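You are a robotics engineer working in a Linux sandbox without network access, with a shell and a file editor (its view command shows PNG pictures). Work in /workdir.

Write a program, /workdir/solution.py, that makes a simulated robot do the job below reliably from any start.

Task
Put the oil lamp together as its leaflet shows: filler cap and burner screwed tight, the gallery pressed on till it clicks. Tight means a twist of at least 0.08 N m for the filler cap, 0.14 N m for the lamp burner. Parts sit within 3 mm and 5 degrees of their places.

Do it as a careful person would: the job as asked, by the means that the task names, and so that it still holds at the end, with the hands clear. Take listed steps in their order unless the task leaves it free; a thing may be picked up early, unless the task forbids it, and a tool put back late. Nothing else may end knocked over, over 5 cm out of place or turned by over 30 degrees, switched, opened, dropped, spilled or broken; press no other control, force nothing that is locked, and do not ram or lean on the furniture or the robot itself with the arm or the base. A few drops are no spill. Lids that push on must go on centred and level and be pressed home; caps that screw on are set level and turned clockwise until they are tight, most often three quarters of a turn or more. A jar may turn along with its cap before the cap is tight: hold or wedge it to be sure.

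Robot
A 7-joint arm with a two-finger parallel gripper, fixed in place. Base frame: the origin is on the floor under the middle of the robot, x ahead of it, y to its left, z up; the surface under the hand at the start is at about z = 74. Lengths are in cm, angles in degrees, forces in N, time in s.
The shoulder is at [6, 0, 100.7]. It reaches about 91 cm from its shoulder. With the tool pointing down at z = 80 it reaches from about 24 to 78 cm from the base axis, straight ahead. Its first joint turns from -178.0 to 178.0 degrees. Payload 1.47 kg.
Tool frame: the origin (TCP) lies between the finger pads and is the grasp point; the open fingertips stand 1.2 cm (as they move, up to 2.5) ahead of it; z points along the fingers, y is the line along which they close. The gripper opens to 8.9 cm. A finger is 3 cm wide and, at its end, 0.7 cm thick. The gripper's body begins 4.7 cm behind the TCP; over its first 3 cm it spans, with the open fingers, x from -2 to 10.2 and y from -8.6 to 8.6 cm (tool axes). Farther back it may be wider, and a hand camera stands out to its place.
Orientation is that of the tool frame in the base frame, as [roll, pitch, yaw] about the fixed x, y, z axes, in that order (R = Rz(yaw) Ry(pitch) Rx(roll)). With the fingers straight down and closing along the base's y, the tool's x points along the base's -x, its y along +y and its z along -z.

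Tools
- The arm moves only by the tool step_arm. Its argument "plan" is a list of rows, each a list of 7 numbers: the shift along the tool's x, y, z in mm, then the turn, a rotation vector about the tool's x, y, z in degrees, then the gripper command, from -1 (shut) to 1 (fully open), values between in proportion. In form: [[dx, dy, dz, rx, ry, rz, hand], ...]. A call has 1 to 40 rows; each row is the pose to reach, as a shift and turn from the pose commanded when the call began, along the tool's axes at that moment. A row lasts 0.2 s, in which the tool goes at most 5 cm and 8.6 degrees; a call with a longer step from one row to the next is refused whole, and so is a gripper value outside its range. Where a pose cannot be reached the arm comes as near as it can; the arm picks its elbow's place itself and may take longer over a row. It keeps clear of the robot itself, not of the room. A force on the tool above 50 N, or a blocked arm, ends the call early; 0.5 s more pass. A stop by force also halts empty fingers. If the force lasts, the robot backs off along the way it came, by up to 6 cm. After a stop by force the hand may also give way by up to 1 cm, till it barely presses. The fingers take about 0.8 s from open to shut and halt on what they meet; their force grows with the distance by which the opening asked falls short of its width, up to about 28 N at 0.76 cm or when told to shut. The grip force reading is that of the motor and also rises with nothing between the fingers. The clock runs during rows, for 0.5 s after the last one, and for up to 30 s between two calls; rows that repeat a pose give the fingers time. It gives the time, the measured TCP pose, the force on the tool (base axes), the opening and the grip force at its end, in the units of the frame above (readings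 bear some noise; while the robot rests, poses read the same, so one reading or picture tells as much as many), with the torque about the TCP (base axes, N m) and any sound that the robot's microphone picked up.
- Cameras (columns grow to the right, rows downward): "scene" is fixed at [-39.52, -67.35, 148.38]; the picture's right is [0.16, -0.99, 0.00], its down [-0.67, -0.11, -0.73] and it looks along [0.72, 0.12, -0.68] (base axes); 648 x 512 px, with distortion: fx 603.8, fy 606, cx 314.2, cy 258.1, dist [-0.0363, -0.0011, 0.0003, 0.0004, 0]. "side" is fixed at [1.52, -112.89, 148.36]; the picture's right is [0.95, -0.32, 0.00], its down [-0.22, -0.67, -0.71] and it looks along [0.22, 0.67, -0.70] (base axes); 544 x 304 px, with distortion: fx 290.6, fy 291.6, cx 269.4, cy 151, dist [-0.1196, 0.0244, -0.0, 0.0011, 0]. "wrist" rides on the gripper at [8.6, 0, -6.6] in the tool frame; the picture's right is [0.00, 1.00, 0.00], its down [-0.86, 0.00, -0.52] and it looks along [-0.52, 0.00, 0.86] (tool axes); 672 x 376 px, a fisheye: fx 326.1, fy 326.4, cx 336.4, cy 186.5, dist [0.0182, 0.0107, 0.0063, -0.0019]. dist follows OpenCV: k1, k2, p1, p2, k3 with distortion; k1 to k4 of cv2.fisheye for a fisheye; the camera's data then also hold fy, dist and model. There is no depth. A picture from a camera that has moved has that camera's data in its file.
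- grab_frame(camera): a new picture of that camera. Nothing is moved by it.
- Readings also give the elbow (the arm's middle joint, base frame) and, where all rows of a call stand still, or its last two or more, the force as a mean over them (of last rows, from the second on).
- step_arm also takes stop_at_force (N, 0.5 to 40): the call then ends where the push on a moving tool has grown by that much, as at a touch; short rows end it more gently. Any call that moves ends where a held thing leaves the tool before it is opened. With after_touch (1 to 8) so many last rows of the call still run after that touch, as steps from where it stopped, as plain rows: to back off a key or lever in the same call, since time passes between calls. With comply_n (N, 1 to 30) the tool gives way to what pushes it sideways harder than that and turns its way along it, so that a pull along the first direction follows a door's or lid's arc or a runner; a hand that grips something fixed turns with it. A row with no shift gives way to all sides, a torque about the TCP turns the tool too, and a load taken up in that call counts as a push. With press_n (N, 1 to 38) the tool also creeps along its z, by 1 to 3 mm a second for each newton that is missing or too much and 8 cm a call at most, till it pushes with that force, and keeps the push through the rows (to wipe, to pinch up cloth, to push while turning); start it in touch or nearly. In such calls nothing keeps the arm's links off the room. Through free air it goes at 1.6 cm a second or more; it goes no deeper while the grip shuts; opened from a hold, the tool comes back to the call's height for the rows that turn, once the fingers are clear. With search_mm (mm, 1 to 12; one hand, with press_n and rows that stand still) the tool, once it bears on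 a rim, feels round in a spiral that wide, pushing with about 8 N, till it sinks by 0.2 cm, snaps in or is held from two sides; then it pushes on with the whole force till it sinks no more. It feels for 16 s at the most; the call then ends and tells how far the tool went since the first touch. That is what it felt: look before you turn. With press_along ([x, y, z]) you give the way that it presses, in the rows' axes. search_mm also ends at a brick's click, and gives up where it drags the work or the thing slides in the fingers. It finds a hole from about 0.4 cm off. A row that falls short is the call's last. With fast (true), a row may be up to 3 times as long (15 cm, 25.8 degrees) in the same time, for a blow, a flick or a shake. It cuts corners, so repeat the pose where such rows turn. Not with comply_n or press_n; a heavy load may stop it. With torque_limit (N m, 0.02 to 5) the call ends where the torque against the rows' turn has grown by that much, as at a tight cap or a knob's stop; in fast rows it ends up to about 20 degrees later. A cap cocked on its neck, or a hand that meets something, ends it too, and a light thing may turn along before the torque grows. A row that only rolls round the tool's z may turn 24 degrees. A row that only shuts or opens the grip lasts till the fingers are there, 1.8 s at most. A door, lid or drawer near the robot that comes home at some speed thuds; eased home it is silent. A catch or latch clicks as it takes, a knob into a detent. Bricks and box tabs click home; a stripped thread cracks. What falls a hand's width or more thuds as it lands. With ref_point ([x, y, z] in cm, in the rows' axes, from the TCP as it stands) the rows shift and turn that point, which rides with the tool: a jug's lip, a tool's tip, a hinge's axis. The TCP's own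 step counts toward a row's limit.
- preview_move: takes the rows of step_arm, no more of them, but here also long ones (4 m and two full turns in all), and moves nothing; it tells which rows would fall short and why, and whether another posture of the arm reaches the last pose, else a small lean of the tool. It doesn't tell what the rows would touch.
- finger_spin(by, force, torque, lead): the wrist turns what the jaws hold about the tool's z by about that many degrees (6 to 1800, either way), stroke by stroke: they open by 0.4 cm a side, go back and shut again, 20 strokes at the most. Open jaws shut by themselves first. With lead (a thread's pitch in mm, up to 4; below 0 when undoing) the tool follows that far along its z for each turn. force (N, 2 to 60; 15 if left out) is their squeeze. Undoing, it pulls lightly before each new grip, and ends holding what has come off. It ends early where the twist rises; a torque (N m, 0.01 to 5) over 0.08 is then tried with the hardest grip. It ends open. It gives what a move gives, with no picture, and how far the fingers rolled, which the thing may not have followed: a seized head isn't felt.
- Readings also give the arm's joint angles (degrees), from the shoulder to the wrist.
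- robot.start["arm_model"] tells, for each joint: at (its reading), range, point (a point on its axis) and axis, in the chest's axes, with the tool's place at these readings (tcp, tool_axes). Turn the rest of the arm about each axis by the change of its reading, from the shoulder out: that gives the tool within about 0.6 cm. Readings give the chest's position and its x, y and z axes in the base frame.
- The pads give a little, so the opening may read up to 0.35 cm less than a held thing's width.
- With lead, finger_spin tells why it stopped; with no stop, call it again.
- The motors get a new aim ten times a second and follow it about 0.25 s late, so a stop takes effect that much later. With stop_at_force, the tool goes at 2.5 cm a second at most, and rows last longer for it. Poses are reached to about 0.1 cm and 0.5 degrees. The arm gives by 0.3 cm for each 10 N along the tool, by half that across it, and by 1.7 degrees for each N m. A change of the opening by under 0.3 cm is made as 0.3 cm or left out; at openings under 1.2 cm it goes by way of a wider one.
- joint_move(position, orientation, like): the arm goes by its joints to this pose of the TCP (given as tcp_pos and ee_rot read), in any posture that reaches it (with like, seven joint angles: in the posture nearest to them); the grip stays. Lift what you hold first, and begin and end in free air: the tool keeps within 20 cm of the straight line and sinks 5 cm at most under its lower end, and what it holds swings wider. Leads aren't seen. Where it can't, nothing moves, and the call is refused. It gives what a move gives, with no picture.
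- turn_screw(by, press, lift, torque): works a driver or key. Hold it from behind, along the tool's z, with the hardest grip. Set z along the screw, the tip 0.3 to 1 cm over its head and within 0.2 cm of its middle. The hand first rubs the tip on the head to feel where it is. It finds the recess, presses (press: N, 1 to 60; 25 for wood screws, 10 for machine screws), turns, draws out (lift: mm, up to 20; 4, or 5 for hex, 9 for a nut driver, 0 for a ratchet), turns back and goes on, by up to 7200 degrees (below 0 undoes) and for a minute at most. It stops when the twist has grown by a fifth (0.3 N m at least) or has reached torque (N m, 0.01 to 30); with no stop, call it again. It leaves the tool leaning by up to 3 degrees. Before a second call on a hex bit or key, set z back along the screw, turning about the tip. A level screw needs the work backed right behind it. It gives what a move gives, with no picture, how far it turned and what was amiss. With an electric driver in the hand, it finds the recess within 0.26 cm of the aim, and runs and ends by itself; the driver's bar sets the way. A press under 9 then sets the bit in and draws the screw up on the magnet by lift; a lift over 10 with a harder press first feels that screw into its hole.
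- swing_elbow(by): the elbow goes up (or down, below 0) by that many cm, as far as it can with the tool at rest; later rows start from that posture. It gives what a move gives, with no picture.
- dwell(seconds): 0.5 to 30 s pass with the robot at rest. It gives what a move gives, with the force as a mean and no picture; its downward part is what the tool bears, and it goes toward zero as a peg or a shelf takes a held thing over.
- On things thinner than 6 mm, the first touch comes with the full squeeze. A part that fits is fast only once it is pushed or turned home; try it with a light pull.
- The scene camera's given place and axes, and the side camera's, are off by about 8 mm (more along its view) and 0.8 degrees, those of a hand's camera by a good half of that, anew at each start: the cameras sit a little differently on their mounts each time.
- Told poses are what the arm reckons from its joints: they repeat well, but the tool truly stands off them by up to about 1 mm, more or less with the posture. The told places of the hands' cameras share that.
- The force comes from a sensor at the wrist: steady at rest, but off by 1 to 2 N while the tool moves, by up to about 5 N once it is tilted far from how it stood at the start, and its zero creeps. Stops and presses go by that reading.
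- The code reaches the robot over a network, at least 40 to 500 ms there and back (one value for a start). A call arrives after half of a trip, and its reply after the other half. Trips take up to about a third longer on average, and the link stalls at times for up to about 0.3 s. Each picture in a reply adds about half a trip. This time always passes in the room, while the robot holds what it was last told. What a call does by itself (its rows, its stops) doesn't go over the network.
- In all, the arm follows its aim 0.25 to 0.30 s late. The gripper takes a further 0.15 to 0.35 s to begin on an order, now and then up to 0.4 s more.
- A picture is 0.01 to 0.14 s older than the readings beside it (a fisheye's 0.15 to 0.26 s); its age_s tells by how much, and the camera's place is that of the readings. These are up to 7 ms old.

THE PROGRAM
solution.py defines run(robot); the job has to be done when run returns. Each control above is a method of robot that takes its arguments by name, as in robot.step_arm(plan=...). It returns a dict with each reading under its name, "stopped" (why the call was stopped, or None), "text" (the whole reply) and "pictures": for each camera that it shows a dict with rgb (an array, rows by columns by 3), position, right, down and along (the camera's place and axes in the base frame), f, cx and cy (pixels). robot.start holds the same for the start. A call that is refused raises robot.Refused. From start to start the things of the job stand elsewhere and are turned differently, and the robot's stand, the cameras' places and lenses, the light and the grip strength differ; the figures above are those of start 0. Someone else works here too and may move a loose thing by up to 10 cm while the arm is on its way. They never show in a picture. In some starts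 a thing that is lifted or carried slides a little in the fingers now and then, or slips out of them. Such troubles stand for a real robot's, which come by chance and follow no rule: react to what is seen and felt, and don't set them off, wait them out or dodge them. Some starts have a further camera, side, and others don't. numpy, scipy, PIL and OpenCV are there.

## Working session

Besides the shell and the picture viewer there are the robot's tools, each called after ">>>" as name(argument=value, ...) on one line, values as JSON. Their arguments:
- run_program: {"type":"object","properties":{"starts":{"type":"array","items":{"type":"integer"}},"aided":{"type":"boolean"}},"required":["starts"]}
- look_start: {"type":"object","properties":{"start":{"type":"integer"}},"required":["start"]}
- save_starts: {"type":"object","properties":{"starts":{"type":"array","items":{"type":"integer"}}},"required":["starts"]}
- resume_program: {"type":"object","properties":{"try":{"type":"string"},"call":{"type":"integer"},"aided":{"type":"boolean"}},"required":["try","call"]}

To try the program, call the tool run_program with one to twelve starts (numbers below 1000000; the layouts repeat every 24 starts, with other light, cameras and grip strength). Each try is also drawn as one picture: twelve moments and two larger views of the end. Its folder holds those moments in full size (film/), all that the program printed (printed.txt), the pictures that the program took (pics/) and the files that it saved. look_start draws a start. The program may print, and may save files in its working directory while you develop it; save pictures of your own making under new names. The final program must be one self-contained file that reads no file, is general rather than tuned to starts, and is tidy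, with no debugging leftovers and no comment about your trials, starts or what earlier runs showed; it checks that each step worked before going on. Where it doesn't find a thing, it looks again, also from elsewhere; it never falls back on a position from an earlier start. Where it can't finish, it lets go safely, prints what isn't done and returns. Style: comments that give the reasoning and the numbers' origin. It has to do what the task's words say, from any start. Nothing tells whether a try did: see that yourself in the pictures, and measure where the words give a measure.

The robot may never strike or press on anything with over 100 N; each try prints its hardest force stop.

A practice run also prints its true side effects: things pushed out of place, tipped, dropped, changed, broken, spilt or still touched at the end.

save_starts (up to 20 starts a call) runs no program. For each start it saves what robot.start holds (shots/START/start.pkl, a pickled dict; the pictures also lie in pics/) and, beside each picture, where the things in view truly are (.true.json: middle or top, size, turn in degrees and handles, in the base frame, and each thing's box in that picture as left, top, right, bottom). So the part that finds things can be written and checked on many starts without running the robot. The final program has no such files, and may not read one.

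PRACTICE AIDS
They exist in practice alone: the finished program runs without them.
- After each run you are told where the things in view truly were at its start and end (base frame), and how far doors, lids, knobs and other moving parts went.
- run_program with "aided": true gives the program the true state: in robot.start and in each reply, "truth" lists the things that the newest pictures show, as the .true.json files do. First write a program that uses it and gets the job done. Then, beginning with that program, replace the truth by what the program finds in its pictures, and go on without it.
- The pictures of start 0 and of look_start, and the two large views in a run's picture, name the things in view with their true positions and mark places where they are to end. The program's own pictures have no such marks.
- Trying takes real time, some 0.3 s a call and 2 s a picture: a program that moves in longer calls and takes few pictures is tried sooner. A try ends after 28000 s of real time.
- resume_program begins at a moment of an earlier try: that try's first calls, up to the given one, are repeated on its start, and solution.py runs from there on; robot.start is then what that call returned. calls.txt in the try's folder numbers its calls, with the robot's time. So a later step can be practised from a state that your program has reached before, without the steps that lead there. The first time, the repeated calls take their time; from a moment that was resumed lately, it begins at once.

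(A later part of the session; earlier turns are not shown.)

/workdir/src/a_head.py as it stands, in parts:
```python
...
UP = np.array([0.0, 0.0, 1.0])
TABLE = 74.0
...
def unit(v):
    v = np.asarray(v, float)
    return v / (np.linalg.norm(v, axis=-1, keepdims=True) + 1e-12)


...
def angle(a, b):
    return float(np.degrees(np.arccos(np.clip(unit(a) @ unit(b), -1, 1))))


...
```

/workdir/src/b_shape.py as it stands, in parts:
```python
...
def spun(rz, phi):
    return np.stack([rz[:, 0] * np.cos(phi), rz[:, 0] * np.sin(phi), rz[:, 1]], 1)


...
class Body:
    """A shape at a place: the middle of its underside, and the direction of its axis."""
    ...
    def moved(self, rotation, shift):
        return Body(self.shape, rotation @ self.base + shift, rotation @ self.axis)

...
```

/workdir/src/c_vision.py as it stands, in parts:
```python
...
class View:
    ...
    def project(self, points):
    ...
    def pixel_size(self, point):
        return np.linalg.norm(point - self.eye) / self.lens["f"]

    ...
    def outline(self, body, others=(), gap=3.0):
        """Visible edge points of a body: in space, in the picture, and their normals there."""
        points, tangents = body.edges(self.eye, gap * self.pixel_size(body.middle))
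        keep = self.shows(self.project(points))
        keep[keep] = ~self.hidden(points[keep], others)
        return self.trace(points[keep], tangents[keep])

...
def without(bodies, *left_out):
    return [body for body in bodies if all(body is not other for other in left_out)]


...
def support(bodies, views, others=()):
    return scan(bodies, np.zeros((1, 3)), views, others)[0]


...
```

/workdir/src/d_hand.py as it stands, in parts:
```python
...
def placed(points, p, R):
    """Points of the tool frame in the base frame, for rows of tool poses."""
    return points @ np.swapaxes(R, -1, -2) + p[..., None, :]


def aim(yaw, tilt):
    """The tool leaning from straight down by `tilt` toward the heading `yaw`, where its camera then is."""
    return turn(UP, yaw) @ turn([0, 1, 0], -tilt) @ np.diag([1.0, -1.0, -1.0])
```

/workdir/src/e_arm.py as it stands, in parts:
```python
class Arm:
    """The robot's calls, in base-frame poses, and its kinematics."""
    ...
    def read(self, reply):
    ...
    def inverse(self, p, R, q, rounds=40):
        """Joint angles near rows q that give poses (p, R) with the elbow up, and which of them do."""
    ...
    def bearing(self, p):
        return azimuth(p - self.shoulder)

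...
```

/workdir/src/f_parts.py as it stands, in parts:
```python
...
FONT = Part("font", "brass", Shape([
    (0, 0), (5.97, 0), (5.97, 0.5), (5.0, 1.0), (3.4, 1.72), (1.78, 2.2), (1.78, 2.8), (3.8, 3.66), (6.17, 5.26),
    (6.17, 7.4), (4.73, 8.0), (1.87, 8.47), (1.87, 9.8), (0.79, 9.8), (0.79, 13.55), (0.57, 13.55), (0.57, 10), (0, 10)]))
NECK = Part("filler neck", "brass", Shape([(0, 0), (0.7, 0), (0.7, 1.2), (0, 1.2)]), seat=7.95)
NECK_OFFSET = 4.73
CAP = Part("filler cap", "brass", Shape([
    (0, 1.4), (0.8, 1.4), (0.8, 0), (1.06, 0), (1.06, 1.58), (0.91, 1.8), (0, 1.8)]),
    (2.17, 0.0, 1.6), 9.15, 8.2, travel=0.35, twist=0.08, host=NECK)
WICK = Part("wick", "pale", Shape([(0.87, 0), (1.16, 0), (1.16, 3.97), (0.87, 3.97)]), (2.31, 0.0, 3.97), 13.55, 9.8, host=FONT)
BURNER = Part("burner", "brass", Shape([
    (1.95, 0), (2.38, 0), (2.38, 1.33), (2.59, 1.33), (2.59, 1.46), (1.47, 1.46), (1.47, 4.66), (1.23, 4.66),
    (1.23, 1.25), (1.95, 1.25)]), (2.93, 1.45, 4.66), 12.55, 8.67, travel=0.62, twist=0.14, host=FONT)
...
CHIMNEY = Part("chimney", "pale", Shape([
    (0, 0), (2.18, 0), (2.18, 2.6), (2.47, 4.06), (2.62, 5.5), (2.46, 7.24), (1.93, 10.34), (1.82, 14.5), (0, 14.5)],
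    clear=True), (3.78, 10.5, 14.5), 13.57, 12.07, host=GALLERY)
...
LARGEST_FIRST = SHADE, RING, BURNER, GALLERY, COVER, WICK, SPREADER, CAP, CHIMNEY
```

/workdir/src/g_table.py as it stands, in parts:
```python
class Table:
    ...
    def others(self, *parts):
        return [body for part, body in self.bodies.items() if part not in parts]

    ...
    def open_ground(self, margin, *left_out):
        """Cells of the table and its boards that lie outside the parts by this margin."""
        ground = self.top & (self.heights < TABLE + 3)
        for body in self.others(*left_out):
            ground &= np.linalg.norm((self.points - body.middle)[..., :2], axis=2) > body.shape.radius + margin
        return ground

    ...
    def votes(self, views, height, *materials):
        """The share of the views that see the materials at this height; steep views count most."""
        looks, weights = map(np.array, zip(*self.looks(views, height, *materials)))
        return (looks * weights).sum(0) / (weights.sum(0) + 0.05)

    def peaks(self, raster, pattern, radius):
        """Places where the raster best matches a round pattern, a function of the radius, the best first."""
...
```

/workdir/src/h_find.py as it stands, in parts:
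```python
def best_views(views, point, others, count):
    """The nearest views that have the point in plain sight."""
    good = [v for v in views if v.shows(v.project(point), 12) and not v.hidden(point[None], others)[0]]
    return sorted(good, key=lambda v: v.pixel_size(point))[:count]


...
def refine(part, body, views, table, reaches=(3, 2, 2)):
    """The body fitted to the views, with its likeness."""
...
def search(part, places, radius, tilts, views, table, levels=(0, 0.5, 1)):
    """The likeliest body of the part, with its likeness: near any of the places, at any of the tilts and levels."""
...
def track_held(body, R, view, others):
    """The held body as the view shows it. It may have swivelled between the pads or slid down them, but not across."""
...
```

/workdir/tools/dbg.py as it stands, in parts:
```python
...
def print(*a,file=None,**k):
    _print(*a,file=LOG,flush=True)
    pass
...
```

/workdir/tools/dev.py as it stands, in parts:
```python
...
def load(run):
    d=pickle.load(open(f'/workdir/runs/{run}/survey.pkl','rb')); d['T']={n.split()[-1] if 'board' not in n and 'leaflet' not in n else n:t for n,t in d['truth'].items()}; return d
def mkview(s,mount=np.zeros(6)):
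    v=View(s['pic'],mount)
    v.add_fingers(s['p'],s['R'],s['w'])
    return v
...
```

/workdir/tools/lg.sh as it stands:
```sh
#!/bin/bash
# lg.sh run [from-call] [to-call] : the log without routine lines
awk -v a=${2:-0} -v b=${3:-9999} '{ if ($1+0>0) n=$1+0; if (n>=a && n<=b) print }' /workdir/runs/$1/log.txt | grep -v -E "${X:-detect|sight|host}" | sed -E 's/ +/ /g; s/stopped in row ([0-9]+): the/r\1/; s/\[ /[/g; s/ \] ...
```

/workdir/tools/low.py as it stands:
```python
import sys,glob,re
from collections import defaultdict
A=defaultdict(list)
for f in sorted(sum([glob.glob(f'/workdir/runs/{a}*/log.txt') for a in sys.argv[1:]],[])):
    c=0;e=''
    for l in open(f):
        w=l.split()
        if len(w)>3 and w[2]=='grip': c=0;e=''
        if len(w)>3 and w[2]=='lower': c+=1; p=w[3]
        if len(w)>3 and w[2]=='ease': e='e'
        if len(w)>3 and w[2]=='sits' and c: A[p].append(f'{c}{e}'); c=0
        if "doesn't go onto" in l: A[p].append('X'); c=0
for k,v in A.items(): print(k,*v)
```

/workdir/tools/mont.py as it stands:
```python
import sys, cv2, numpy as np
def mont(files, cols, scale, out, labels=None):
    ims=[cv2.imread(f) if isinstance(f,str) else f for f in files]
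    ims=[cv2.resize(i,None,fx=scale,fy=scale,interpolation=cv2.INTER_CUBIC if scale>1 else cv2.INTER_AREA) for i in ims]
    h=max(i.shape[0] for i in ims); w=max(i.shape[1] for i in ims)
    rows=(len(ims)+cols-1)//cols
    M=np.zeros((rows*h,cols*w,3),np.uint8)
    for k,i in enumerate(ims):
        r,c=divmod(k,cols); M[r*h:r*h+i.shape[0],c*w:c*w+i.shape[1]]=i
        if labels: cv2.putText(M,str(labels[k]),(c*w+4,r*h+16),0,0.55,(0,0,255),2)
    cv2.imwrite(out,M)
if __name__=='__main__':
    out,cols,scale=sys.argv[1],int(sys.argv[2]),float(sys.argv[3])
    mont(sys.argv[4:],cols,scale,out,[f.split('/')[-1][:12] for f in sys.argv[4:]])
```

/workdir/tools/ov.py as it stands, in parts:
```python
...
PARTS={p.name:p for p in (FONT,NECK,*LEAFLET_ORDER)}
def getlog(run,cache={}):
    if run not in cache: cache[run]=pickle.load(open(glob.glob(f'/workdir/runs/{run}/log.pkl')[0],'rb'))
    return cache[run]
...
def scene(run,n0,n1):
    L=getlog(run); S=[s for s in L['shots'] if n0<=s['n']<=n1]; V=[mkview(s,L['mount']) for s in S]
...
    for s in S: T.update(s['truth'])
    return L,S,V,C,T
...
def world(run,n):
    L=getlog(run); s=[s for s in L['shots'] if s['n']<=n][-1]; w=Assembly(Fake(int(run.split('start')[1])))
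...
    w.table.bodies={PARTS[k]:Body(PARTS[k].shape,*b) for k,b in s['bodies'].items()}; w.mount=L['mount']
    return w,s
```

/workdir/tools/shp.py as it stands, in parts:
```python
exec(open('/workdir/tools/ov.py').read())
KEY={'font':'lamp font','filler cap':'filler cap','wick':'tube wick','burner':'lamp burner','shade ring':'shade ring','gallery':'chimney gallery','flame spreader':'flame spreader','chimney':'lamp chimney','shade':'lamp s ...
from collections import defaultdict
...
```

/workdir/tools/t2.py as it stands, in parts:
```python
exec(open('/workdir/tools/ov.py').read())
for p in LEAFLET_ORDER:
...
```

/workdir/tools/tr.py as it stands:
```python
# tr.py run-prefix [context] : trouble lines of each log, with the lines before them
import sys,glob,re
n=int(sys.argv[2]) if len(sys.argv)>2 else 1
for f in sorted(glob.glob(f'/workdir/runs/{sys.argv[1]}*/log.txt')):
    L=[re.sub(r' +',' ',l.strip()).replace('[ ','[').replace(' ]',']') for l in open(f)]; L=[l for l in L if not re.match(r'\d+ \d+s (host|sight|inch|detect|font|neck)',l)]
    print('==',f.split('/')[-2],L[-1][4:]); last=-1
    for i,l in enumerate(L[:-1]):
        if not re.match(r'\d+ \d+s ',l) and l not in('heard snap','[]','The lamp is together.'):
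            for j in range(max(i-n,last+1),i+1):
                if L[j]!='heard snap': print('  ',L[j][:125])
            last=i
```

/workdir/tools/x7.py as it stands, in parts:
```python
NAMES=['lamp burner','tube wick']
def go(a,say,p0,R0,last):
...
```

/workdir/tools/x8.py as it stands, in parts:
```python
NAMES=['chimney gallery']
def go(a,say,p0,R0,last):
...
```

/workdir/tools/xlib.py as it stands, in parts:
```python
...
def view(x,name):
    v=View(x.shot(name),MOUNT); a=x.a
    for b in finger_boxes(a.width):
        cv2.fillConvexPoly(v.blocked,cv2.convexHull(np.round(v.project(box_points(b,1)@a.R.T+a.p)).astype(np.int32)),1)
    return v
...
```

```bash
cd /workdir; python3 tools/tr.py 031 2 | cut -c1-140; python3 tools/low.py 031
```

```text
== 031_start50 547 calls 107 pics 1277 s real 186 cpu
   270 553s grip gallery 5.09
   272 555s held gallery e[-0.02 -0.02 0.01] tilt 1/0 T[-0.01 0.01 -0.02] 0.35 [0.01 0. 0.] 0.83
   jm [14.54 40.3 0.12 60.81 2.62 59.15 -7.27] [14.8 41.2 0. 64.5 2.9 52.8 -7.5] the held thing left the tool; the commanded pos
   gallery: the arm stopped on its way
   339 687s hover gallery e[-0.05 0.03 -0.05] tilt 37/39 0.33
   342 694s grip gallery 5.06
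   stopped 343 stopped in row 5: the held thing left the tool; the commanded pose is now the measured one
   gallery: it slipped out of the fingers
   460 907s held spreader e[-0.09 -0.02 0.03] tilt 0/1 T[-0.08 0.04 -0.03] 0.34 [-0.02 -0. 0.] 0.24
   462 911s lower spreader e[-0.07 0.04 0.03] tilt 0/0 1.43 [-1. 0.7 -0.5] stopped in row 4: the force on
   stopped 463 stopped in row 3: it sank and bears again, or is held from two sides; the commanded pose is now the measured one
== 031_start53 585 calls 120 pics 1287 s real 193 cpu
   222 420s plan ring True 0.00 [0. 6.77 3.69] 0.00
   228 430s hover ring e[1.68 -0.39 0.09] tilt 0/0 0.05
   shade ring: it is no longer where it was seen
   324 588s press gallery 22 [0.04 0.02 -0.27] 4.23 [-5.6 0.7 23.1] snap
   stopped 325 stopped in row 4: the held thing left the tool; the commanded pose is now the measured one
   345 639s held spreader e[-0.01 -0.11 -0.04] tilt 0/1 T[-0.02 0.11 0.04] 0.27 [-0.05 0.03 -0.] 0.17
   347 642s lower spreader e[-0.04 -0.11 -0.04] tilt 0/1 1.36 [0. -0.3 0.2] stopped in row 4: the force on
   stopped 348 stopped in row 3: it sank and bears again, or is held from two sides; the commanded pose is now the measured one
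   444 856s lower cover e[-0.08 -0.13 0.04] tilt 0/8 0.19 [-0.2 0.2 0.6] stopped in row 6: the force on
   447 860s sits cover e[-0.15 -0.09 -0.41] tilt 0/0 0.38 [0.03 0.02 -0.46] 0.14 0.20
   dust cover: it doesn't sit in its place
   dust cover: it isn't to be seen
   dust cover: it isn't to be seen
   dust cover: it isn't to be seen
   Not done: dust cover
== 031_start54 490 calls 101 pics 1111 s real 158 cpu
   143 253s hover burner e[0.41 -17.21 0.23] tilt 0/22 0.17
   145 257s blocked burner [0.11 0.02 -0.95] [-0.4 0.1 0.7] stopped in row 8: the force on the tool changed by as much as was as
   burner: the fingers met something on their way to it
   193 346s hover burner e[0.45 -17.22 0.23] tilt 0/22 0.18
   196 351s grip burner 0.00
   burner: the fingers didn't close on it as planned
   367 642s held gallery e[-0.07 0.03 -0.06] tilt 0/0 T[-0.07 -0.01 0.06] 0.23 [-0.01 -0.01 0.] 0.20
   369 645s lower gallery e[-0.08 -0.02 -0.08] tilt 0/1 2.43 [-0.7 0.3 -0.4] stopped in row 4: the force on
   stopped 370 stopped in row 3: it sank and bears again, or is held from two sides; the commanded pose is now the measured one
   382 668s press gallery 22 [-0. -0.11 -0.4] 4.85 [-0.8 -0.8 19.4] snap
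   stopped 383 stopped in row 4: the held thing left the tool; the commanded pose is now the measured one
   404 704s held spreader e[0.02 0.03 -0.02] tilt 0/1 T[0.01 -0.04 0.03] 0.28 [0.01 -0.01 0.] 0.10
   406 707s lower spreader e[0.05 0.04 0.01] tilt 0/1 1.41 [-0.6 0.2 -0.3] stopped in row 4: the force on
   stopped 407 stopped in row 3: it sank and bears again, or is held from two sides; the commanded pose is now the measured one
   458 791s ease chimney e[0.17 -0.09 -0.35] tilt 0/4 1.13 [0.5 -0.2 3.7]
   460 793s held chimney e[-0. 0.03 -2.49] tilt 5/4 T[-0.72 0.01 2.39] 0.23 [-0.82 0.01 2.06] 3.97
   chimney: there is nothing under it where it should come to rest
   464 801s held chimney e[0.11 -0.07 -2.58] tilt 0/1 T[-0.81 0.05 2.45] 0.19 [-0.01 -0.01 -0.] 0.18
   chimney: no free way for the hand
   466 804s held chimney e[0.1 0.02 -2.47] tilt 0/1 T[-0.8 -0.03 2.34] 0.18 [-0.01 0.01 -0.] 0.30
   471 810s held chimney e[0.02 -0.04 -2.53] tilt 1/1 T[-0.91 0.04 2.36] 0.12 [-0.09 -0.01 -0.04] 0.65
   chimney: there is nothing under it where it should come to rest
   475 816s held chimney e[0.04 0.05 -2.55] tilt 1/1 T[-0.87 -0.01 2.4] 0.12 [-0.01 -0.02 -0.01] 0.62
   478 819s held chimney e[0.08 0.01 -2.53] tilt 1/2 T[-0.88 0.04 2.38] 0.13 [0.01 0.02 0.01] 0.59
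   chimney: there is nothing under it where it should come to rest
   482 825s held chimney e[0.11 0.08 -2.48] tilt 1/2 T[-0.83 0. 2.34] 0.12 [0.01 -0.02 0.] 0.48
   485 827s held chimney e[0.19 0.08 -2.53] tilt 0/3 T[-0.81 0.04 2.41] 0.13 [0.02 0. 0.01] 0.35
   Not done: chimney, shade, dust cover
== 031_start57 403 calls 75 pics 943 s real 134 cpu
   144 242s held wick e[0. 0.03 0.01] tilt 1/1 T[-0. -0.03 -0.01] 0.36 [-0.04 -0.03 -0.] 0.19
   146 245s lower wick e[-0.03 0.02 -0.01] tilt 0/0 3.61 [0. -0.3 -0.1] stopped in row 4: the force on
   stopped 147 stopped in row 3: it sank and bears again, or is held from two sides; the commanded pose is now the measured one
   169 283s held burner e[0.01 0.06 -0.02] tilt 1/1 T[-0.01 -0.06 0.02] 0.23 [0.01 0.02 0.] 0.79
   171 286s lower burner e[0.09 0.02 -0.05] tilt 0/1 3.03 [-0.1 -0.2 0.4] stopped in row 4: the force on
   stopped 172 stopped in row 3: it sank and bears again, or is held from two sides; the commanded pose is now the measured one
   283 474s press gallery 22 [0.08 -0.02 -0.04] 3.60 [-2.9 0.7 22.2] snap
   stopped 284 stopped in row 4: the held thing left the tool; the commanded pose is now the measured one
== 031_start59 469 calls 93 pics 1033 s real 168 cpu
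   353 570s lower chimney e[0.05 0.09 0.01] tilt 0/0 -0.01 [0.9 0.2 0.8] stopped in row 9: the force on
   356 573s sits chimney e[0.06 0.08 1.] tilt 0/0 0.20 [0.04 0.02 0.98] 0.16 0.15
   chimney: it doesn't sit in its place
== 031_start66 347 calls 77 pics 719 s real 124 cpu
   219 368s lower burner e[0.12 0.08 0.03] tilt 0/0 0.01 [0.5 -0.1 -1.4] stopped in row 14: the force o
   222 370s sits burner e[0.23 0.1 -0.12] tilt 1/0 0.22 [0.03 0.01 -0.14] 0.60 0.19
   burner: no free way for the hand
   burner: it isn't to be seen
   burner: it isn't to be seen
   burner: it isn't to be seen
   Not done: burner, shade ring, gallery, flame spreader, chimney, shade, dust cover
cap 1 1 1 1 3e 1
wick 1e 1 1 1e 1 1
burner 1 1 1 1e 1 1
ring 1 1 1 1e 2e
gallery 1 1 1e 1 1
spreader 1e 1e 1e 1 1
chimney 1 1 1 1
shade 1 1 1 1
cover 1 1 1 1
```

```bash
cd /workdir; cat tools/ov.py | head -50; cat > /tmp/r.py <<'E'
import sys,pickle; sys.path.insert(0,'/workdir/tools')
exec(''.join(open(f).read() for f in sorted(__import__('glob').glob('/workdir/src/[a-y]_*.py'))))
np.set_printoptions(precision=1,suppress=True,linewidth=170)
import json,glob
class Rb: pass
for n in range(44):
    r=Rb(); r.start=pickle.load(open(f'/workdir/shots/{n}/start.pkl','rb')); a=Arm(r)
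    T={}
    for f in glob.glob(f'/workdir/shots/{n}/pics/*.true.json'):
        d=json.load(open(f)); d=d if isinstance(d,list) else d.get('things')
        for t in d: T[t['name']]=t
    c=np.array(T['lamp font'].get('centre') or T['lamp font']['middle']); out=[]
    for z in 87.5,90.5,92.5:
        p=np.r_[c[:2],z]; R=aim(a.bearing(p),0)
        seed=np.array([[a.bearing(p),20,0,100,0,60,0.]]); a.limits=a.limits.copy(); q,good=a.inverse(p[None],R[None],seed,120)
        out.append(f'{q[0,3]:.0f}{"" if good[0] else "!"}')
    print(n,round(np.linalg.norm((c-a.shoulder)[:2]),1),*out,end=' | ')
print(a.limits)
E
python3 /tmp/r.py
```

```text
# usage: ov.py run:call[:half] ...   overlay of the fitted bodies on the program's pictures
exec(open('/workdir/tools/dev.py').read())
PARTS={p.name:p for p in (FONT,NECK,*LEAFLET_ORDER)}
def getlog(run,cache={}):
    if run not in cache: cache[run]=pickle.load(open(glob.glob(f'/workdir/runs/{run}/log.pkl')[0],'rb'))
    return cache[run]
if __name__=='__main__' and sys.argv[0].endswith('ov.py'):
  ims=[]; N=int(os.environ.get('N',420))
  for a in sys.argv[1:]:
    run,n,*half=a.split(':'); L=getlog(run); s=[s for s in L['shots'] if s['n']<=int(n)][-1]; v=mkview(s,L['mount'])
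    B={k:Body(PARTS[k].shape,*b) for k,b in s['bodies'].items()}
    for tag,k,b,ax in s['marks'][::-1]: B[k]=Body(PARTS[k].shape,b,ax)
    if half and half[0]=='f': 
        im=s['pic']['rgb'][:,:,::-1].copy()
        for b in B.values():
            for x,y in v.outline(b,without(B.values(),b))[1]: im[int(round(y)),int(round(x))]=(255,0,255)
        ims.append(im); continue
    m=[x for x in s['marks'] if x[0] not in('sight','host')][0]; c=B[m[1]]
    ims.append(crop(v,list(B.values()),c.middle-c.axis*c.shape.height*0.3,float(half[0]) if half else 1.6*c.shape.bound+0.5,n=N,draw=not os.environ.get('RAW')))
    print(a,'cam heading',round(azimuth(s['R'][:,0])),'tilt',round(angle(s['R'][:,2],-UP)))
  mont(ims,int(os.environ.get('C',3)),1,'/workdir/v/a.png')
def scene(run,n0,n1):
    L=getlog(run); S=[s for s in L['shots'] if n0<=s['n']<=n1]; V=[mkview(s,L['mount']) for s in S]
    C=Table(np.array([6.,0,0]),azimuth(L['axes'][1])); C.heights=L['heights'].astype(float); C.top=C.bare=C.heights<77; T={}
    for s in S: T.update(s['truth'])
    return L,S,V,C,T
class Fake:
    def __init__(s,n): s.start=pickle.load(open(f'/workdir/shots/{n%24}/start.pkl','rb'))
def debug(*a): pass
def world(run,n):
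    L=getlog(run); s=[s for s in L['shots'] if s['n']<=n][-1]; w=Assembly(Fake(int(run.split('start')[1])))
    w.table=Table(np.array([6.,0,0]),azimuth(L['axes'][1])); w.table.heights=L['heights'].astype(float); w.table.top=w.table.bare=w.table.heights<77
    w.table.bodies={PARTS[k]:Body(PARTS[k].shape,*b) for k,b in s['bodies'].items()}; w.mount=L['mount']
    return w,s
0 58.0 98 95 94 | 1 60.1 91 89 87 | 2 65.3 73 70 68 | 3 65.3 73 70 68 | 4 61.1 88 86 84 | 5 62.6 83 81 79 | 6 62.7 83 80 78 | 7 57.7 99 96 95 | 8 66.1 70 66 64 | 9 64.9 75 72 70 | 10 60.7 89 87 85 | 11 64.7 75 73 70 | 12 65.9 70 67 65 | 13 62.3 84 82 80 | 14 63.7 79 76 74 | 15 67.9 61 57 54 | 16 63.1 82 79 77 | 17 58.7 95 93 91 | 18 70.6 42 33 23! | 19 60.3 91 88 87 | 20 65.3 73 70 68 | 21 61.4 87 85 83 | 22 62.8 82 80 78 | 23 65.0 74 72 69 | 24 58.0 98 95 94 | 25 60.1 91 89 87 | 26 65.3 73 70 68 | 27 65.3 73 70 68 | 28 61.0 88 86 84 | 29 62.7 83 80 78 | 30 62.6 83 80 78 | 31 57.7 99 96 95 | 32 66.1 70 66 64 | 33 64.9 75 72 70 | 34 60.7 89 87 85 | 35 64.7 75 73 70 | 36 65.9 70 68 65 | 37 62.3 84 82 80 | 38 63.8 79 76 74 | 39 67.9 61 57 54 | 40 63.0 82 79 77 | 41 58.7 95 93 91 | 42 70.6 42 33 23! | 43 60.3 91 88 86 | [[-175. -116. -175.   -3. -175.  -95. -175.]
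 [ 175.  118.  175.  181.  175.  178.  175.]]
```

```bash
cd /workdir; X="zzz" W=150 tools/lg.sh 031_start66 215 330 | cut -c1-130 | head -40; X="zzz" tools/lg.sh 031_start54 0 200 | grep -E "detect|inspect|font|plan" | cut -c1-110
```

```text
217 363s held burner e[0.04 0.11 0.01] tilt 1/1 T[-0.07 0.1 0.01] 0.32 [-0. 0.03 0.] 0.74
217 363s sight font e[0.13 0.09 -0.03] tilt 0/0 0.33 [-0.04 -0. -0.]
217 363s host font e[0.14 0.1 -0.03] tilt 0/0 0.30 [0.01 0.01 -0.]
219 368s lower burner e[0.12 0.08 0.03] tilt 0/0 0.01 [0.5 -0.1 -1.4] r14 force o
222 370s sight font e[0.23 0.1 -0.03] tilt 0/0 0.40 [0.09 0. 0.]
222 370s host font e[0.22 0.11 -0.03] tilt 0/0 0.39 [-0.01 0. 0.]
222 370s sits burner e[0.23 0.1 -0.12] tilt 1/0 0.22 [0.03 0.01 -0.14] 0.60 0.19
burner: no free way for the hand
252 402s sight font e[0.13 -0.01 -0.03] tilt 0/0 0.33 [-0.09 -0.12 -0.]
263 418s sight font e[0.08 -0.02 -0.03] tilt 0/0 0.33 [-0.05 -0.01 -0.]
263 418s detect burner e[-31.99 -1.01 -8.38] tilt 13/0 0.17
burner: it isn't to be seen
293 456s sight font e[0.08 -0.02 -0.03] tilt 0/0 0.35 [0. 0. -0.]
304 474s sight font e[0.07 -0.02 -0.03] tilt 0/0 0.33 [-0.01 -0. -0.]
304 474s detect burner e[25.93 16.91 -9.32] tilt 110/0 0.11
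burner: it isn't to be seen
 47 68s font font e[-0.02 -0.03 -0.03] tilt 0/0 yaw 75.0 0.35 [-0.02 -0.4 1.16 0. -0. 0.]
 47 68s font font e[-0.02 -0.03 -0.03] tilt 0/0 yaw 75.0 75.38
 47 68s detect shade e[0.08 -0.04 -0.] tilt 0/0 0.29
 47 68s detect ring e[0. -0.02 -0.07] tilt 12/11 0.32
 47 68s detect burner e[0.42 -17.26 0.23] tilt 0/22 0.27
 47 68s detect gallery e[0.07 -49.91 -0.03] tilt 180/0 0.11
 47 68s detect cover e[0.03 -0.03 0.] tilt 0/0 0.42
 47 68s detect wick e[0.04 0.02 -0.01] tilt 0/0 0.49
 47 68s detect spreader e[0.04 0.01 -0.] tilt 0/0 0.36
 47 68s detect cap e[0.03 0.06 -0.] tilt 0/0 0.47
 47 68s detect chimney e[0. 0.01 0.05] tilt 0/0 0.22
 47 68s plan cap True -10.00 [0.54 0. 2.88] 10.00
 62 120s sight font e[-0.06 -0.08 -0.03] tilt 0/0 0.37 [-0.04 -0.05 -0.]
 65 123s sight font e[-0.07 -0.08 -0.03] tilt 0/0 0.37 [-0. 0. -0.]
 70 130s sight font e[-0.05 -0.05 -0.03] tilt 0/0 0.38 [0.01 0.02 -0.]
116 210s sight font e[0.03 -0.03 -0.03] tilt 0/0 0.35 [-0.02 0.02 -0.]
116 210s plan wick True 0.00 [0. 0. 3.76] 0.00
130 233s sight font e[0.07 0.02 -0.03] tilt 0/0 0.27 [0.04 0.05 -0.]
130 233s host font e[0.08 0.03 -0.03] tilt 0/0 0.28 [0. 0. -0.]
133 235s sight font e[0.06 0.04 -0.03] tilt 0/0 0.27 [-0.02 0.02 -0.]
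133 235s host font e[0.05 0.05 -0.03] tilt 0/0 0.28 [-0. 0. -0.]
138 244s sight font e[0.04 0.05 -0.03] tilt 0/0 0.29 [-0.02 0. -0.]
138 244s host font e[0.03 0.05 -0.03] tilt 0/0 0.30 [-0. 0. -0.]
138 244s plan burner True 0.00 [0. 0. 4.43] 0.00
176 293s sight font e[0.11 0.05 -0.03] tilt 0/0 0.37 [0.07 0. -0.]
188 314s sight font e[0.07 0.06 -0.03] tilt 0/0 0.36 [-0.03 0.01 -0.]
188 314s detect burner e[0.5 -17.18 0.23] tilt 0/22 0.25
188 314s detect gallery e[0.16 0.1 -0.03] tilt 0/0 0.33
188 314s plan burner True 0.00 [0. 0. 5.53] 0.00
burner: the fingers didn't close on it as planned
```

```bash
cd /workdir; export OMP_NUM_THREADS=1 OPENBLAS_NUM_THREADS=1; cat tools/dev.py | head -30; cat > /tmp/a.py <<'E'
exec(open('/workdir/tools/ov.py').read().replace("__name__=='__main__'","False"))
run='031_start66'; w,s=world(run,222); L,S,V,C,T=scene(run,225,263); t=w.table
b=t.bodies.pop(BURNER,None); w.lamp=[FONT,NECK,CAP,WICK]; w.views=V
seat=w.seat(BURNER,BURNER.travel); print(seat.middle,T['lamp burner']['centre'])
o=t.others(BURNER); bv=best_views(V,seat.middle,o,6); print(len(V),len(bv),[round(v.pixel_size(seat.middle),3) for v in bv])
print(refine(BURNER,seat,V,t)[0], support([seat],V[-3:],o))
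run='031_start54'; w,s=world(run,60); L,S,V,C,T=scene(run,0,47); t=w.table
for p in LARGEST_FIRST[2:]: t.bodies.pop(p,None)
c=np.array(T['lamp burner']['centre']); print(c)
sc,b=search(BURNER,[c],1.5,{14,28,*BURNER.shape.rests},V,t); print(sc,b.middle,b.tilt)
part=BURNER;shape, ground = part.shape, t.open_ground(0, part)
high, low = (t.votes(V, TABLE + height, part.material) * ground for height in (1 + 0.7 * shape.height, 0.5 + min(shape.radius, shape.height / 2)))
print(t.peaks(np.maximum(high, low), shape.covers, shape.radius + 1.6)[:6], t.peaks(low, lambda radii: radii < 0.8 * shape.bound, 1.5 * shape.bound + 1)[:8])
E
python3 /tmp/a.py; python3 tools/ov.py 031_start54:457:f 031_start54:460:f
```

```text
import sys,pickle,glob,json,os,time
sys.path.insert(0,'/workdir/tools')
from mont import mont
for f in sorted(glob.glob('/workdir/src/[a-y]_*.py')): exec(compile(open(f).read(),f,'exec'))
np.set_printoptions(precision=3,suppress=True,linewidth=170)
def crop(view,bodies,c,half,n=400,others=(),draw=True):
    d=unit(c-view.eye); r=unit(np.cross(d,UP)); up=np.cross(r,d)
    u,v=np.meshgrid(np.linspace(-half,half,n),np.linspace(half,-half,n))
    im=cv2.remap(view.image[:,:,::-1].copy(),view.project(c+u[...,None]*r+v[...,None]*up).astype(np.float32),None,cv2.INTER_CUBIC)
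    im=np.clip(im*min(2.0,120/im.mean()),0,255).astype(np.uint8)
    for b in bodies if draw else []:
        P,_,_=view.outline(b,[o for o in list(bodies)+list(others) if o is not b],gap=2.5); con=np.ones(len(P))
        q=P-view.eye; q=view.eye+q*(np.linalg.norm(c-view.eye)/(q@d))[:,None]-c
        for x,y,k in zip((q@r+half)/2/half*(n-1),(half-q@up)/2/half*(n-1),con): cv2.circle(im,(int(round(x)),int(round(y))),1,(255,0,255) if k else (255,255,0),-1)
    return im
def load(run):
    d=pickle.load(open(f'/workdir/runs/{run}/survey.pkl','rb')); d['T']={n.split()[-1] if 'board' not in n and 'leaflet' not in n else n:t for n,t in d['truth'].items()}; return d
def mkview(s,mount=np.zeros(6)):
    v=View(s['pic'],mount)
    v.add_fingers(s['p'],s['R'],s['w'])
    return v
RUNS=sorted(os.path.basename(os.path.dirname(f)) for f in glob.glob('/workdir/runs/02[01]_*/survey.pkl'))
[ 44.039 -59.4    85.62 ] [43.9, -59.5, 85.6]
12 0 []
0.0 0.17422956775997397
[53.1 18.  77.1]
0.28047712109007333 [53.14  17.944 76.996] 25.97872733945981
[[ 53.427   0.805   0.   ]
 [ 53.38   17.61    0.   ]
 [ 65.981 -11.061   0.   ]
 [ 53.203 -48.001   0.   ]
 [ 80.384  27.045   0.   ]
 [ 69.091   3.677   0.   ]] [[ 53.38   17.61    0.   ]
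 [ 53.427   0.805   0.   ]
 [ 65.573 -11.453   0.   ]
 [ 53.586 -48.809   0.   ]
 [ 72.161 -21.593   0.   ]
 [ 81.6    27.82    0.   ]
 [ 79.19    8.266   0.   ]
 [ 69.891   3.66    0.   ]]
```

View /workdir/v/a.png

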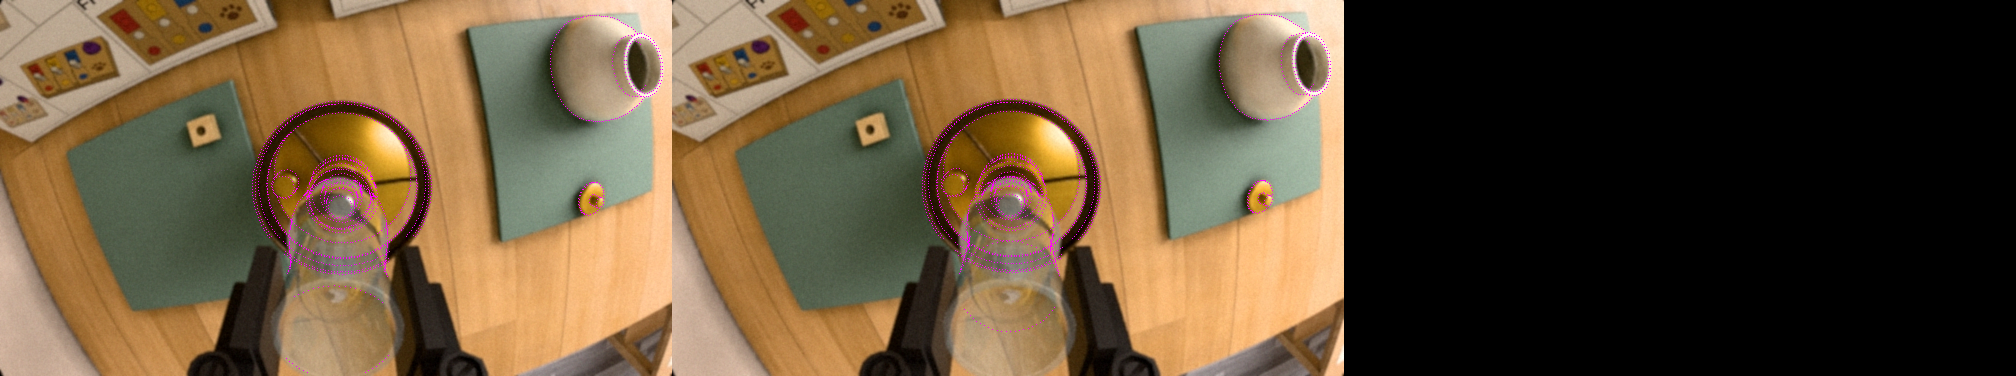

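```bash
cd /workdir; export OMP_NUM_THREADS=1 OPENBLAS_NUM_THREADS=1; cat > tools/t7.py <<'E'
exec(open('/workdir/tools/ov.py').read().replace("__name__=='__main__'","False"))
import copy
def erased(view,others,r=5):
    v=copy.copy(view); m=np.ones(view.blocked.shape,np.float32)
    for b in others:
        px=np.round(view.outline(b,without(others,b),1.0)[1]).astype(int); m[px[:,1],px[:,0]]=0
    v.lines=view.lines*cv2.erode(m,np.ones((r,r)))[...,None]; return v
def capped(view,c):
    v=copy.copy(view); n=np.linalg.norm(view.lines,axis=2,keepdims=True); v.lines=view.lines*np.minimum(1,c/(n+1e-6)); return v
res={}
for run in [os.path.basename(os.path.dirname(f)) for f in sorted(glob.glob('/workdir/runs/02[67]*/log.pkl')+glob.glob('/workdir/runs/031*/log.pkl'))]:
    L=getlog(run)
    for s in L['shots']:
        m=[x for x in s['marks'] if x[0]=='held' and x[1]=='chimney']
        if not m or 'lamp chimney' not in s['truth']: continue
        c=np.array(s['truth']['lamp chimney']['centre']); b=Body(CHIMNEY.shape,*m[0][2:]); tilt=s['truth']['lamp chimney']['tilt']
        if np.linalg.norm(b.middle-c)>0.4:
            print(run,s['n'],b.middle-c,round(b.tilt),tilt); b=b.moved(np.eye(3),c-b.middle)
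        v=mkview(s,L['mount']); others=[Body(PARTS[k].shape,*x) for k,x in s['bodies'].items() if k!='chimney']; R=s['R']
        down=unit(R[:,1]*R[2,1]-UP)
        for name,vv in dict(plain=v,erased=erased(v,others),cap=capped(v,.25),both=capped(erased(v,others),.3)).items():
            for d in 0,0.8:
                sc,f=track_held(b.moved(np.eye(3),-d*down),R,vv,others); res.setdefault((name,d),[]).append(np.linalg.norm(f.middle-c))
for k,e in res.items(): e=np.array(e); print(k,len(e),np.median(e).round(2),(e>0.4).sum(),np.sort(e)[-5:])
E
python3 tools/t7.py
```

```text
026_start0 540 [ 0.663 -0.598 -0.013] 95 94
026_start0 545 [-0.007 -0.06  -0.866] 0 2
026_start0 548 [ 0.022 -0.098 -0.86 ] 0 2
027_start0 496 [ 0.169 -0.07  -1.93 ] 0 1
027_start0 498 [ 0.176 -0.148 -1.98 ] 0 2
031_start54 448 [ 0.125 -0.077 -0.379] 1 4
031_start54 454 [ 0.109 -0.093 -0.378] 1 4
031_start54 460 [-0.004  0.032 -2.493] 5 4
031_start54 464 [ 0.113 -0.067 -2.581] 0 1
031_start54 466 [ 0.101  0.017 -2.471] 0 1
031_start54 471 [ 0.016 -0.038 -2.532] 1 1
031_start54 475 [ 0.04   0.05  -2.549] 1 1
031_start54 478 [ 0.084  0.011 -2.534] 1 2
031_start54 482 [ 0.109  0.081 -2.479] 1 2
031_start54 485 [ 0.193  0.076 -2.532] 0 3
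('plain', 0) 56 0.08 1 [0.374 0.382 0.394 0.397 1.704]
('plain', 0.8) 56 0.51 31 [0.857 0.861 0.882 0.948 1.056]
('erased', 0) 56 0.09 12 [2.558 2.578 2.675 2.676 2.694]
('erased', 0.8) 56 0.35 25 [0.857 0.861 1.575 2.033 2.159]
('cap', 0) 56 0.08 3 [0.394 0.397 1.636 2.459 2.525]
('cap', 0.8) 56 0.32 25 [0.861 1.121 1.22  1.266 1.285]
('both', 0) 56 0.09 14 [2.432 2.558 2.578 2.675 2.694]
('both', 0.8) 56 0.29 23 [0.882 1.575 1.808 2.108 2.144]
```

```bash
cd /workdir; export OMP_NUM_THREADS=1 OPENBLAS_NUM_THREADS=1; cat > /tmp/b.py <<'E'
exec(open('/workdir/tools/ov.py').read().replace("__name__=='__main__'","False"))
ims=[]
for run in [os.path.basename(os.path.dirname(f)) for f in sorted(glob.glob('/workdir/runs/02[7]*/log.pkl')+glob.glob('/workdir/runs/031*/log.pkl'))]:
    L=getlog(run); S=[s for s in L['shots'] if [x for x in s['marks'] if x[0]=='held' and x[1]=='chimney']]
    if not S: continue
    s=S[min(2,len(S)-1)] if 'start0' not in run else S[-1]
    m=[x for x in s['marks'] if x[0]=='held'][0]; b=Body(CHIMNEY.shape,*m[2:]); v=mkview(s,L['mount'])
    c=np.array(s['truth']['lamp chimney']['centre']); b=b.moved(np.eye(3),c-b.middle)
    im=s['pic']['rgb'][:,:,::-1].copy(); im[v.blocked>0]=(im[v.blocked>0]*0.6+(60,0,0)).astype(np.uint8)
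    for x,y in v.project(placed(spun(np.tile([1.82,14.5],(24,1)),np.arange(24)*np.pi/12),b.base,b.frame)): cv2.circle(im,(int(x),int(y)),1,(255,0,255),-1)
    cv2.putText(im,f'{run} {angle(s["R"][:,2],-UP):.0f}',(210,100),0,.5,(255,255,255)); ims.append(im[80:,186:486])
mont(ims,5,1,'/workdir/v/a.png')
E
python3 /tmp/b.py
```

```text
(no output)
```

View /workdir/v/a.png

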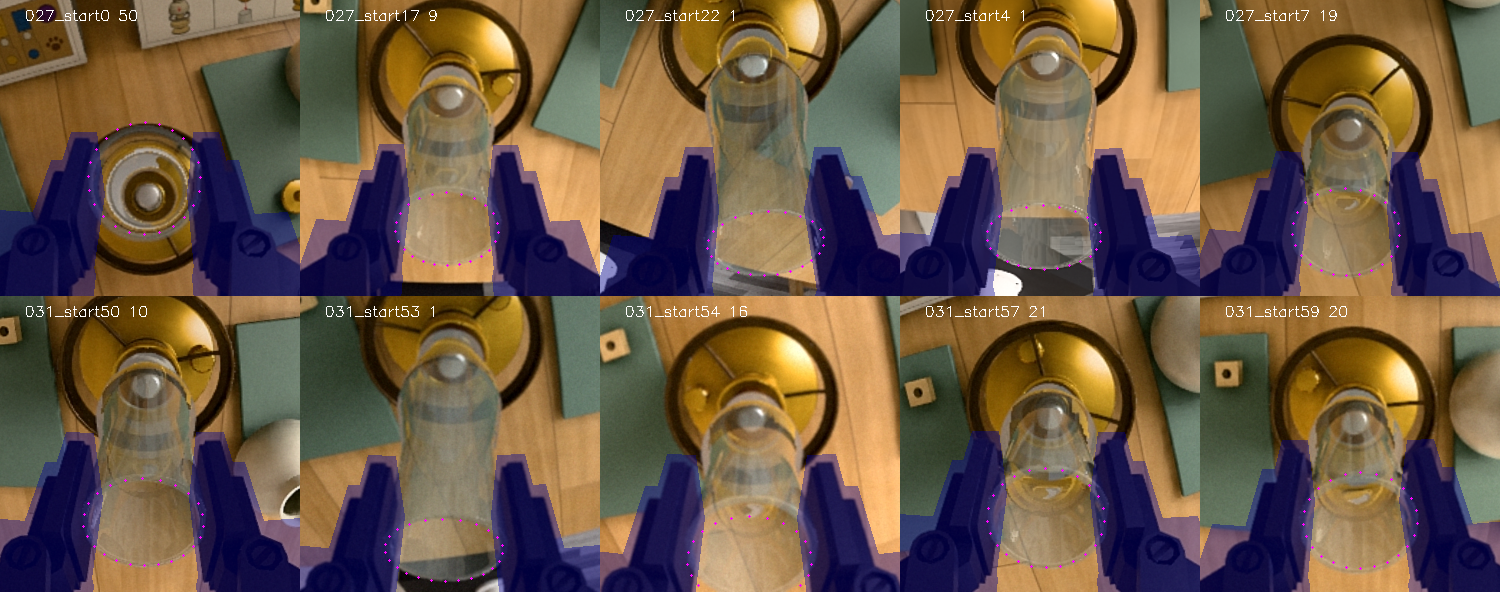

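```bash
cd /workdir; export OMP_NUM_THREADS=1 OPENBLAS_NUM_THREADS=1; cat > tools/slides2.py <<'E'
exec(open('/workdir/tools/ov.py').read().replace("__name__=='__main__'","False"))
KEY={'filler cap':'filler cap','wick':'tube wick','burner':'lamp burner','shade ring':'shade ring','gallery':'chimney gallery','flame spreader':'flame spreader','chimney':'lamp chimney','shade':'lamp shade','dust cover':'dust cover'}
np.set_printoptions(precision=2)
n=0
for run in [os.path.basename(os.path.dirname(f)) for a in sys.argv[1:] for f in sorted(glob.glob(f'/workdir/runs/{a}*/log.pkl'))]:
    L=getlog(run); prev=None
    for s in L['shots']:
        m=[x for x in s['marks'] if x[0] in('held','hover')]
        if not m or KEY.get(m[0][1]) not in s['truth']: continue
        tag,name=m[0][:2]; t=s['truth'][KEY[name]]; c=np.array(t['centre'])
        if tag=='hover': prev=None; z0=c[2]; t0=t['tilt']; continue
        loc=(c-s['p'])@s['R']; b=Body(PARTS[name].shape,*m[0][2:])
        if prev is None:
            n+=1
            if abs(c[2]-z0-4)>0.25 or abs(t['tilt']-t0)>3: print(run,s['n'],name,'lift',round(c[2]-z0-4,2),t0,t['tilt'],'err',b.middle-c,round(b.tilt))
        elif np.linalg.norm(loc-prev)>0.22: print(run,s['n'],name,'carry',loc-prev,tp,t['tilt'],'err',b.middle-c,round(b.tilt))
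        prev=loc; tp=t['tilt']
print(n,'grips')
E
python3 tools/slides2.py 025 026 027 031
```

```text
025_start1 279 shade ring carry [-0.08 -0.09  0.63] 1 4 err [-0.14 -0.18 -0.09] 2
026_start4 256 gallery carry [-0.41  0.05  0.23] 0 1 err [ 0.1  -0.17  0.17] 2
026_start7 400 shade carry [-0.25  0.01  0.35] 1 8 err [-0.26  0.06  0.08] 11
026_start7 405 shade carry [-0.42 -0.11  0.5 ] 8 6 err [-0.71 -0.02  0.17] 9
026_start7 420 shade carry [-0.17 -0.03  0.16] 1 3 err [-1.05 -0.2  -0.03] 1
026_start7 426 shade carry [-0.75  0.11  0.51] 3 16 err [-1.74 -0.8  -0.14] 10
027_start0 177 burner carry [-0.   -0.08  0.44] 0 0 err [-0.06  0.03 -0.17] 3
027_start4 191 wick carry [-0.    0.07 -0.23] 0 0 err [-0.08  0.22 -0.17] 1
027_start4 220 burner carry [-0.08  0.04  0.4 ] 0 0 err [0.06 0.03 0.04] 2
027_start4 284 shade ring lift -0.3 0 2 err [ 0.11  0.23 -0.26] 1
031_start50 419 gallery carry [-0.33  0.04 -0.02] 35 2 err [-0.02 -0.01  0.03] 2
031_start50 508 shade carry [-0.23 -0.08  0.07] 0 0 err [-0.16 -0.06  0.16] 0
031_start53 62 filler cap carry [-0.2  -0.1  -0.01] 0 1 err [ 0.04 -0.22 -0.03] 1
031_start57 237 shade ring lift -0.3 13 16 err [-0.16  0.03 -0.23] 14
031_start57 242 shade ring carry [-0.06 -0.02  0.27] 16 3 err [-0.2   0.21 -0.33] 0
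031_start57 249 shade ring carry [-0.03 -0.01 -0.3 ] 3 1 err [-0.3   0.37 -0.6 ] 4
031_start57 317 flame spreader carry [-0.12 -0.26 -0.02] 71 0 err [ 0.02 -0.14 -0.02] 1
031_start59 267 shade ring carry [ 0.02  0.02 -0.22] 1 3 err [0.02 0.05 0.05] 1
140 grips
```

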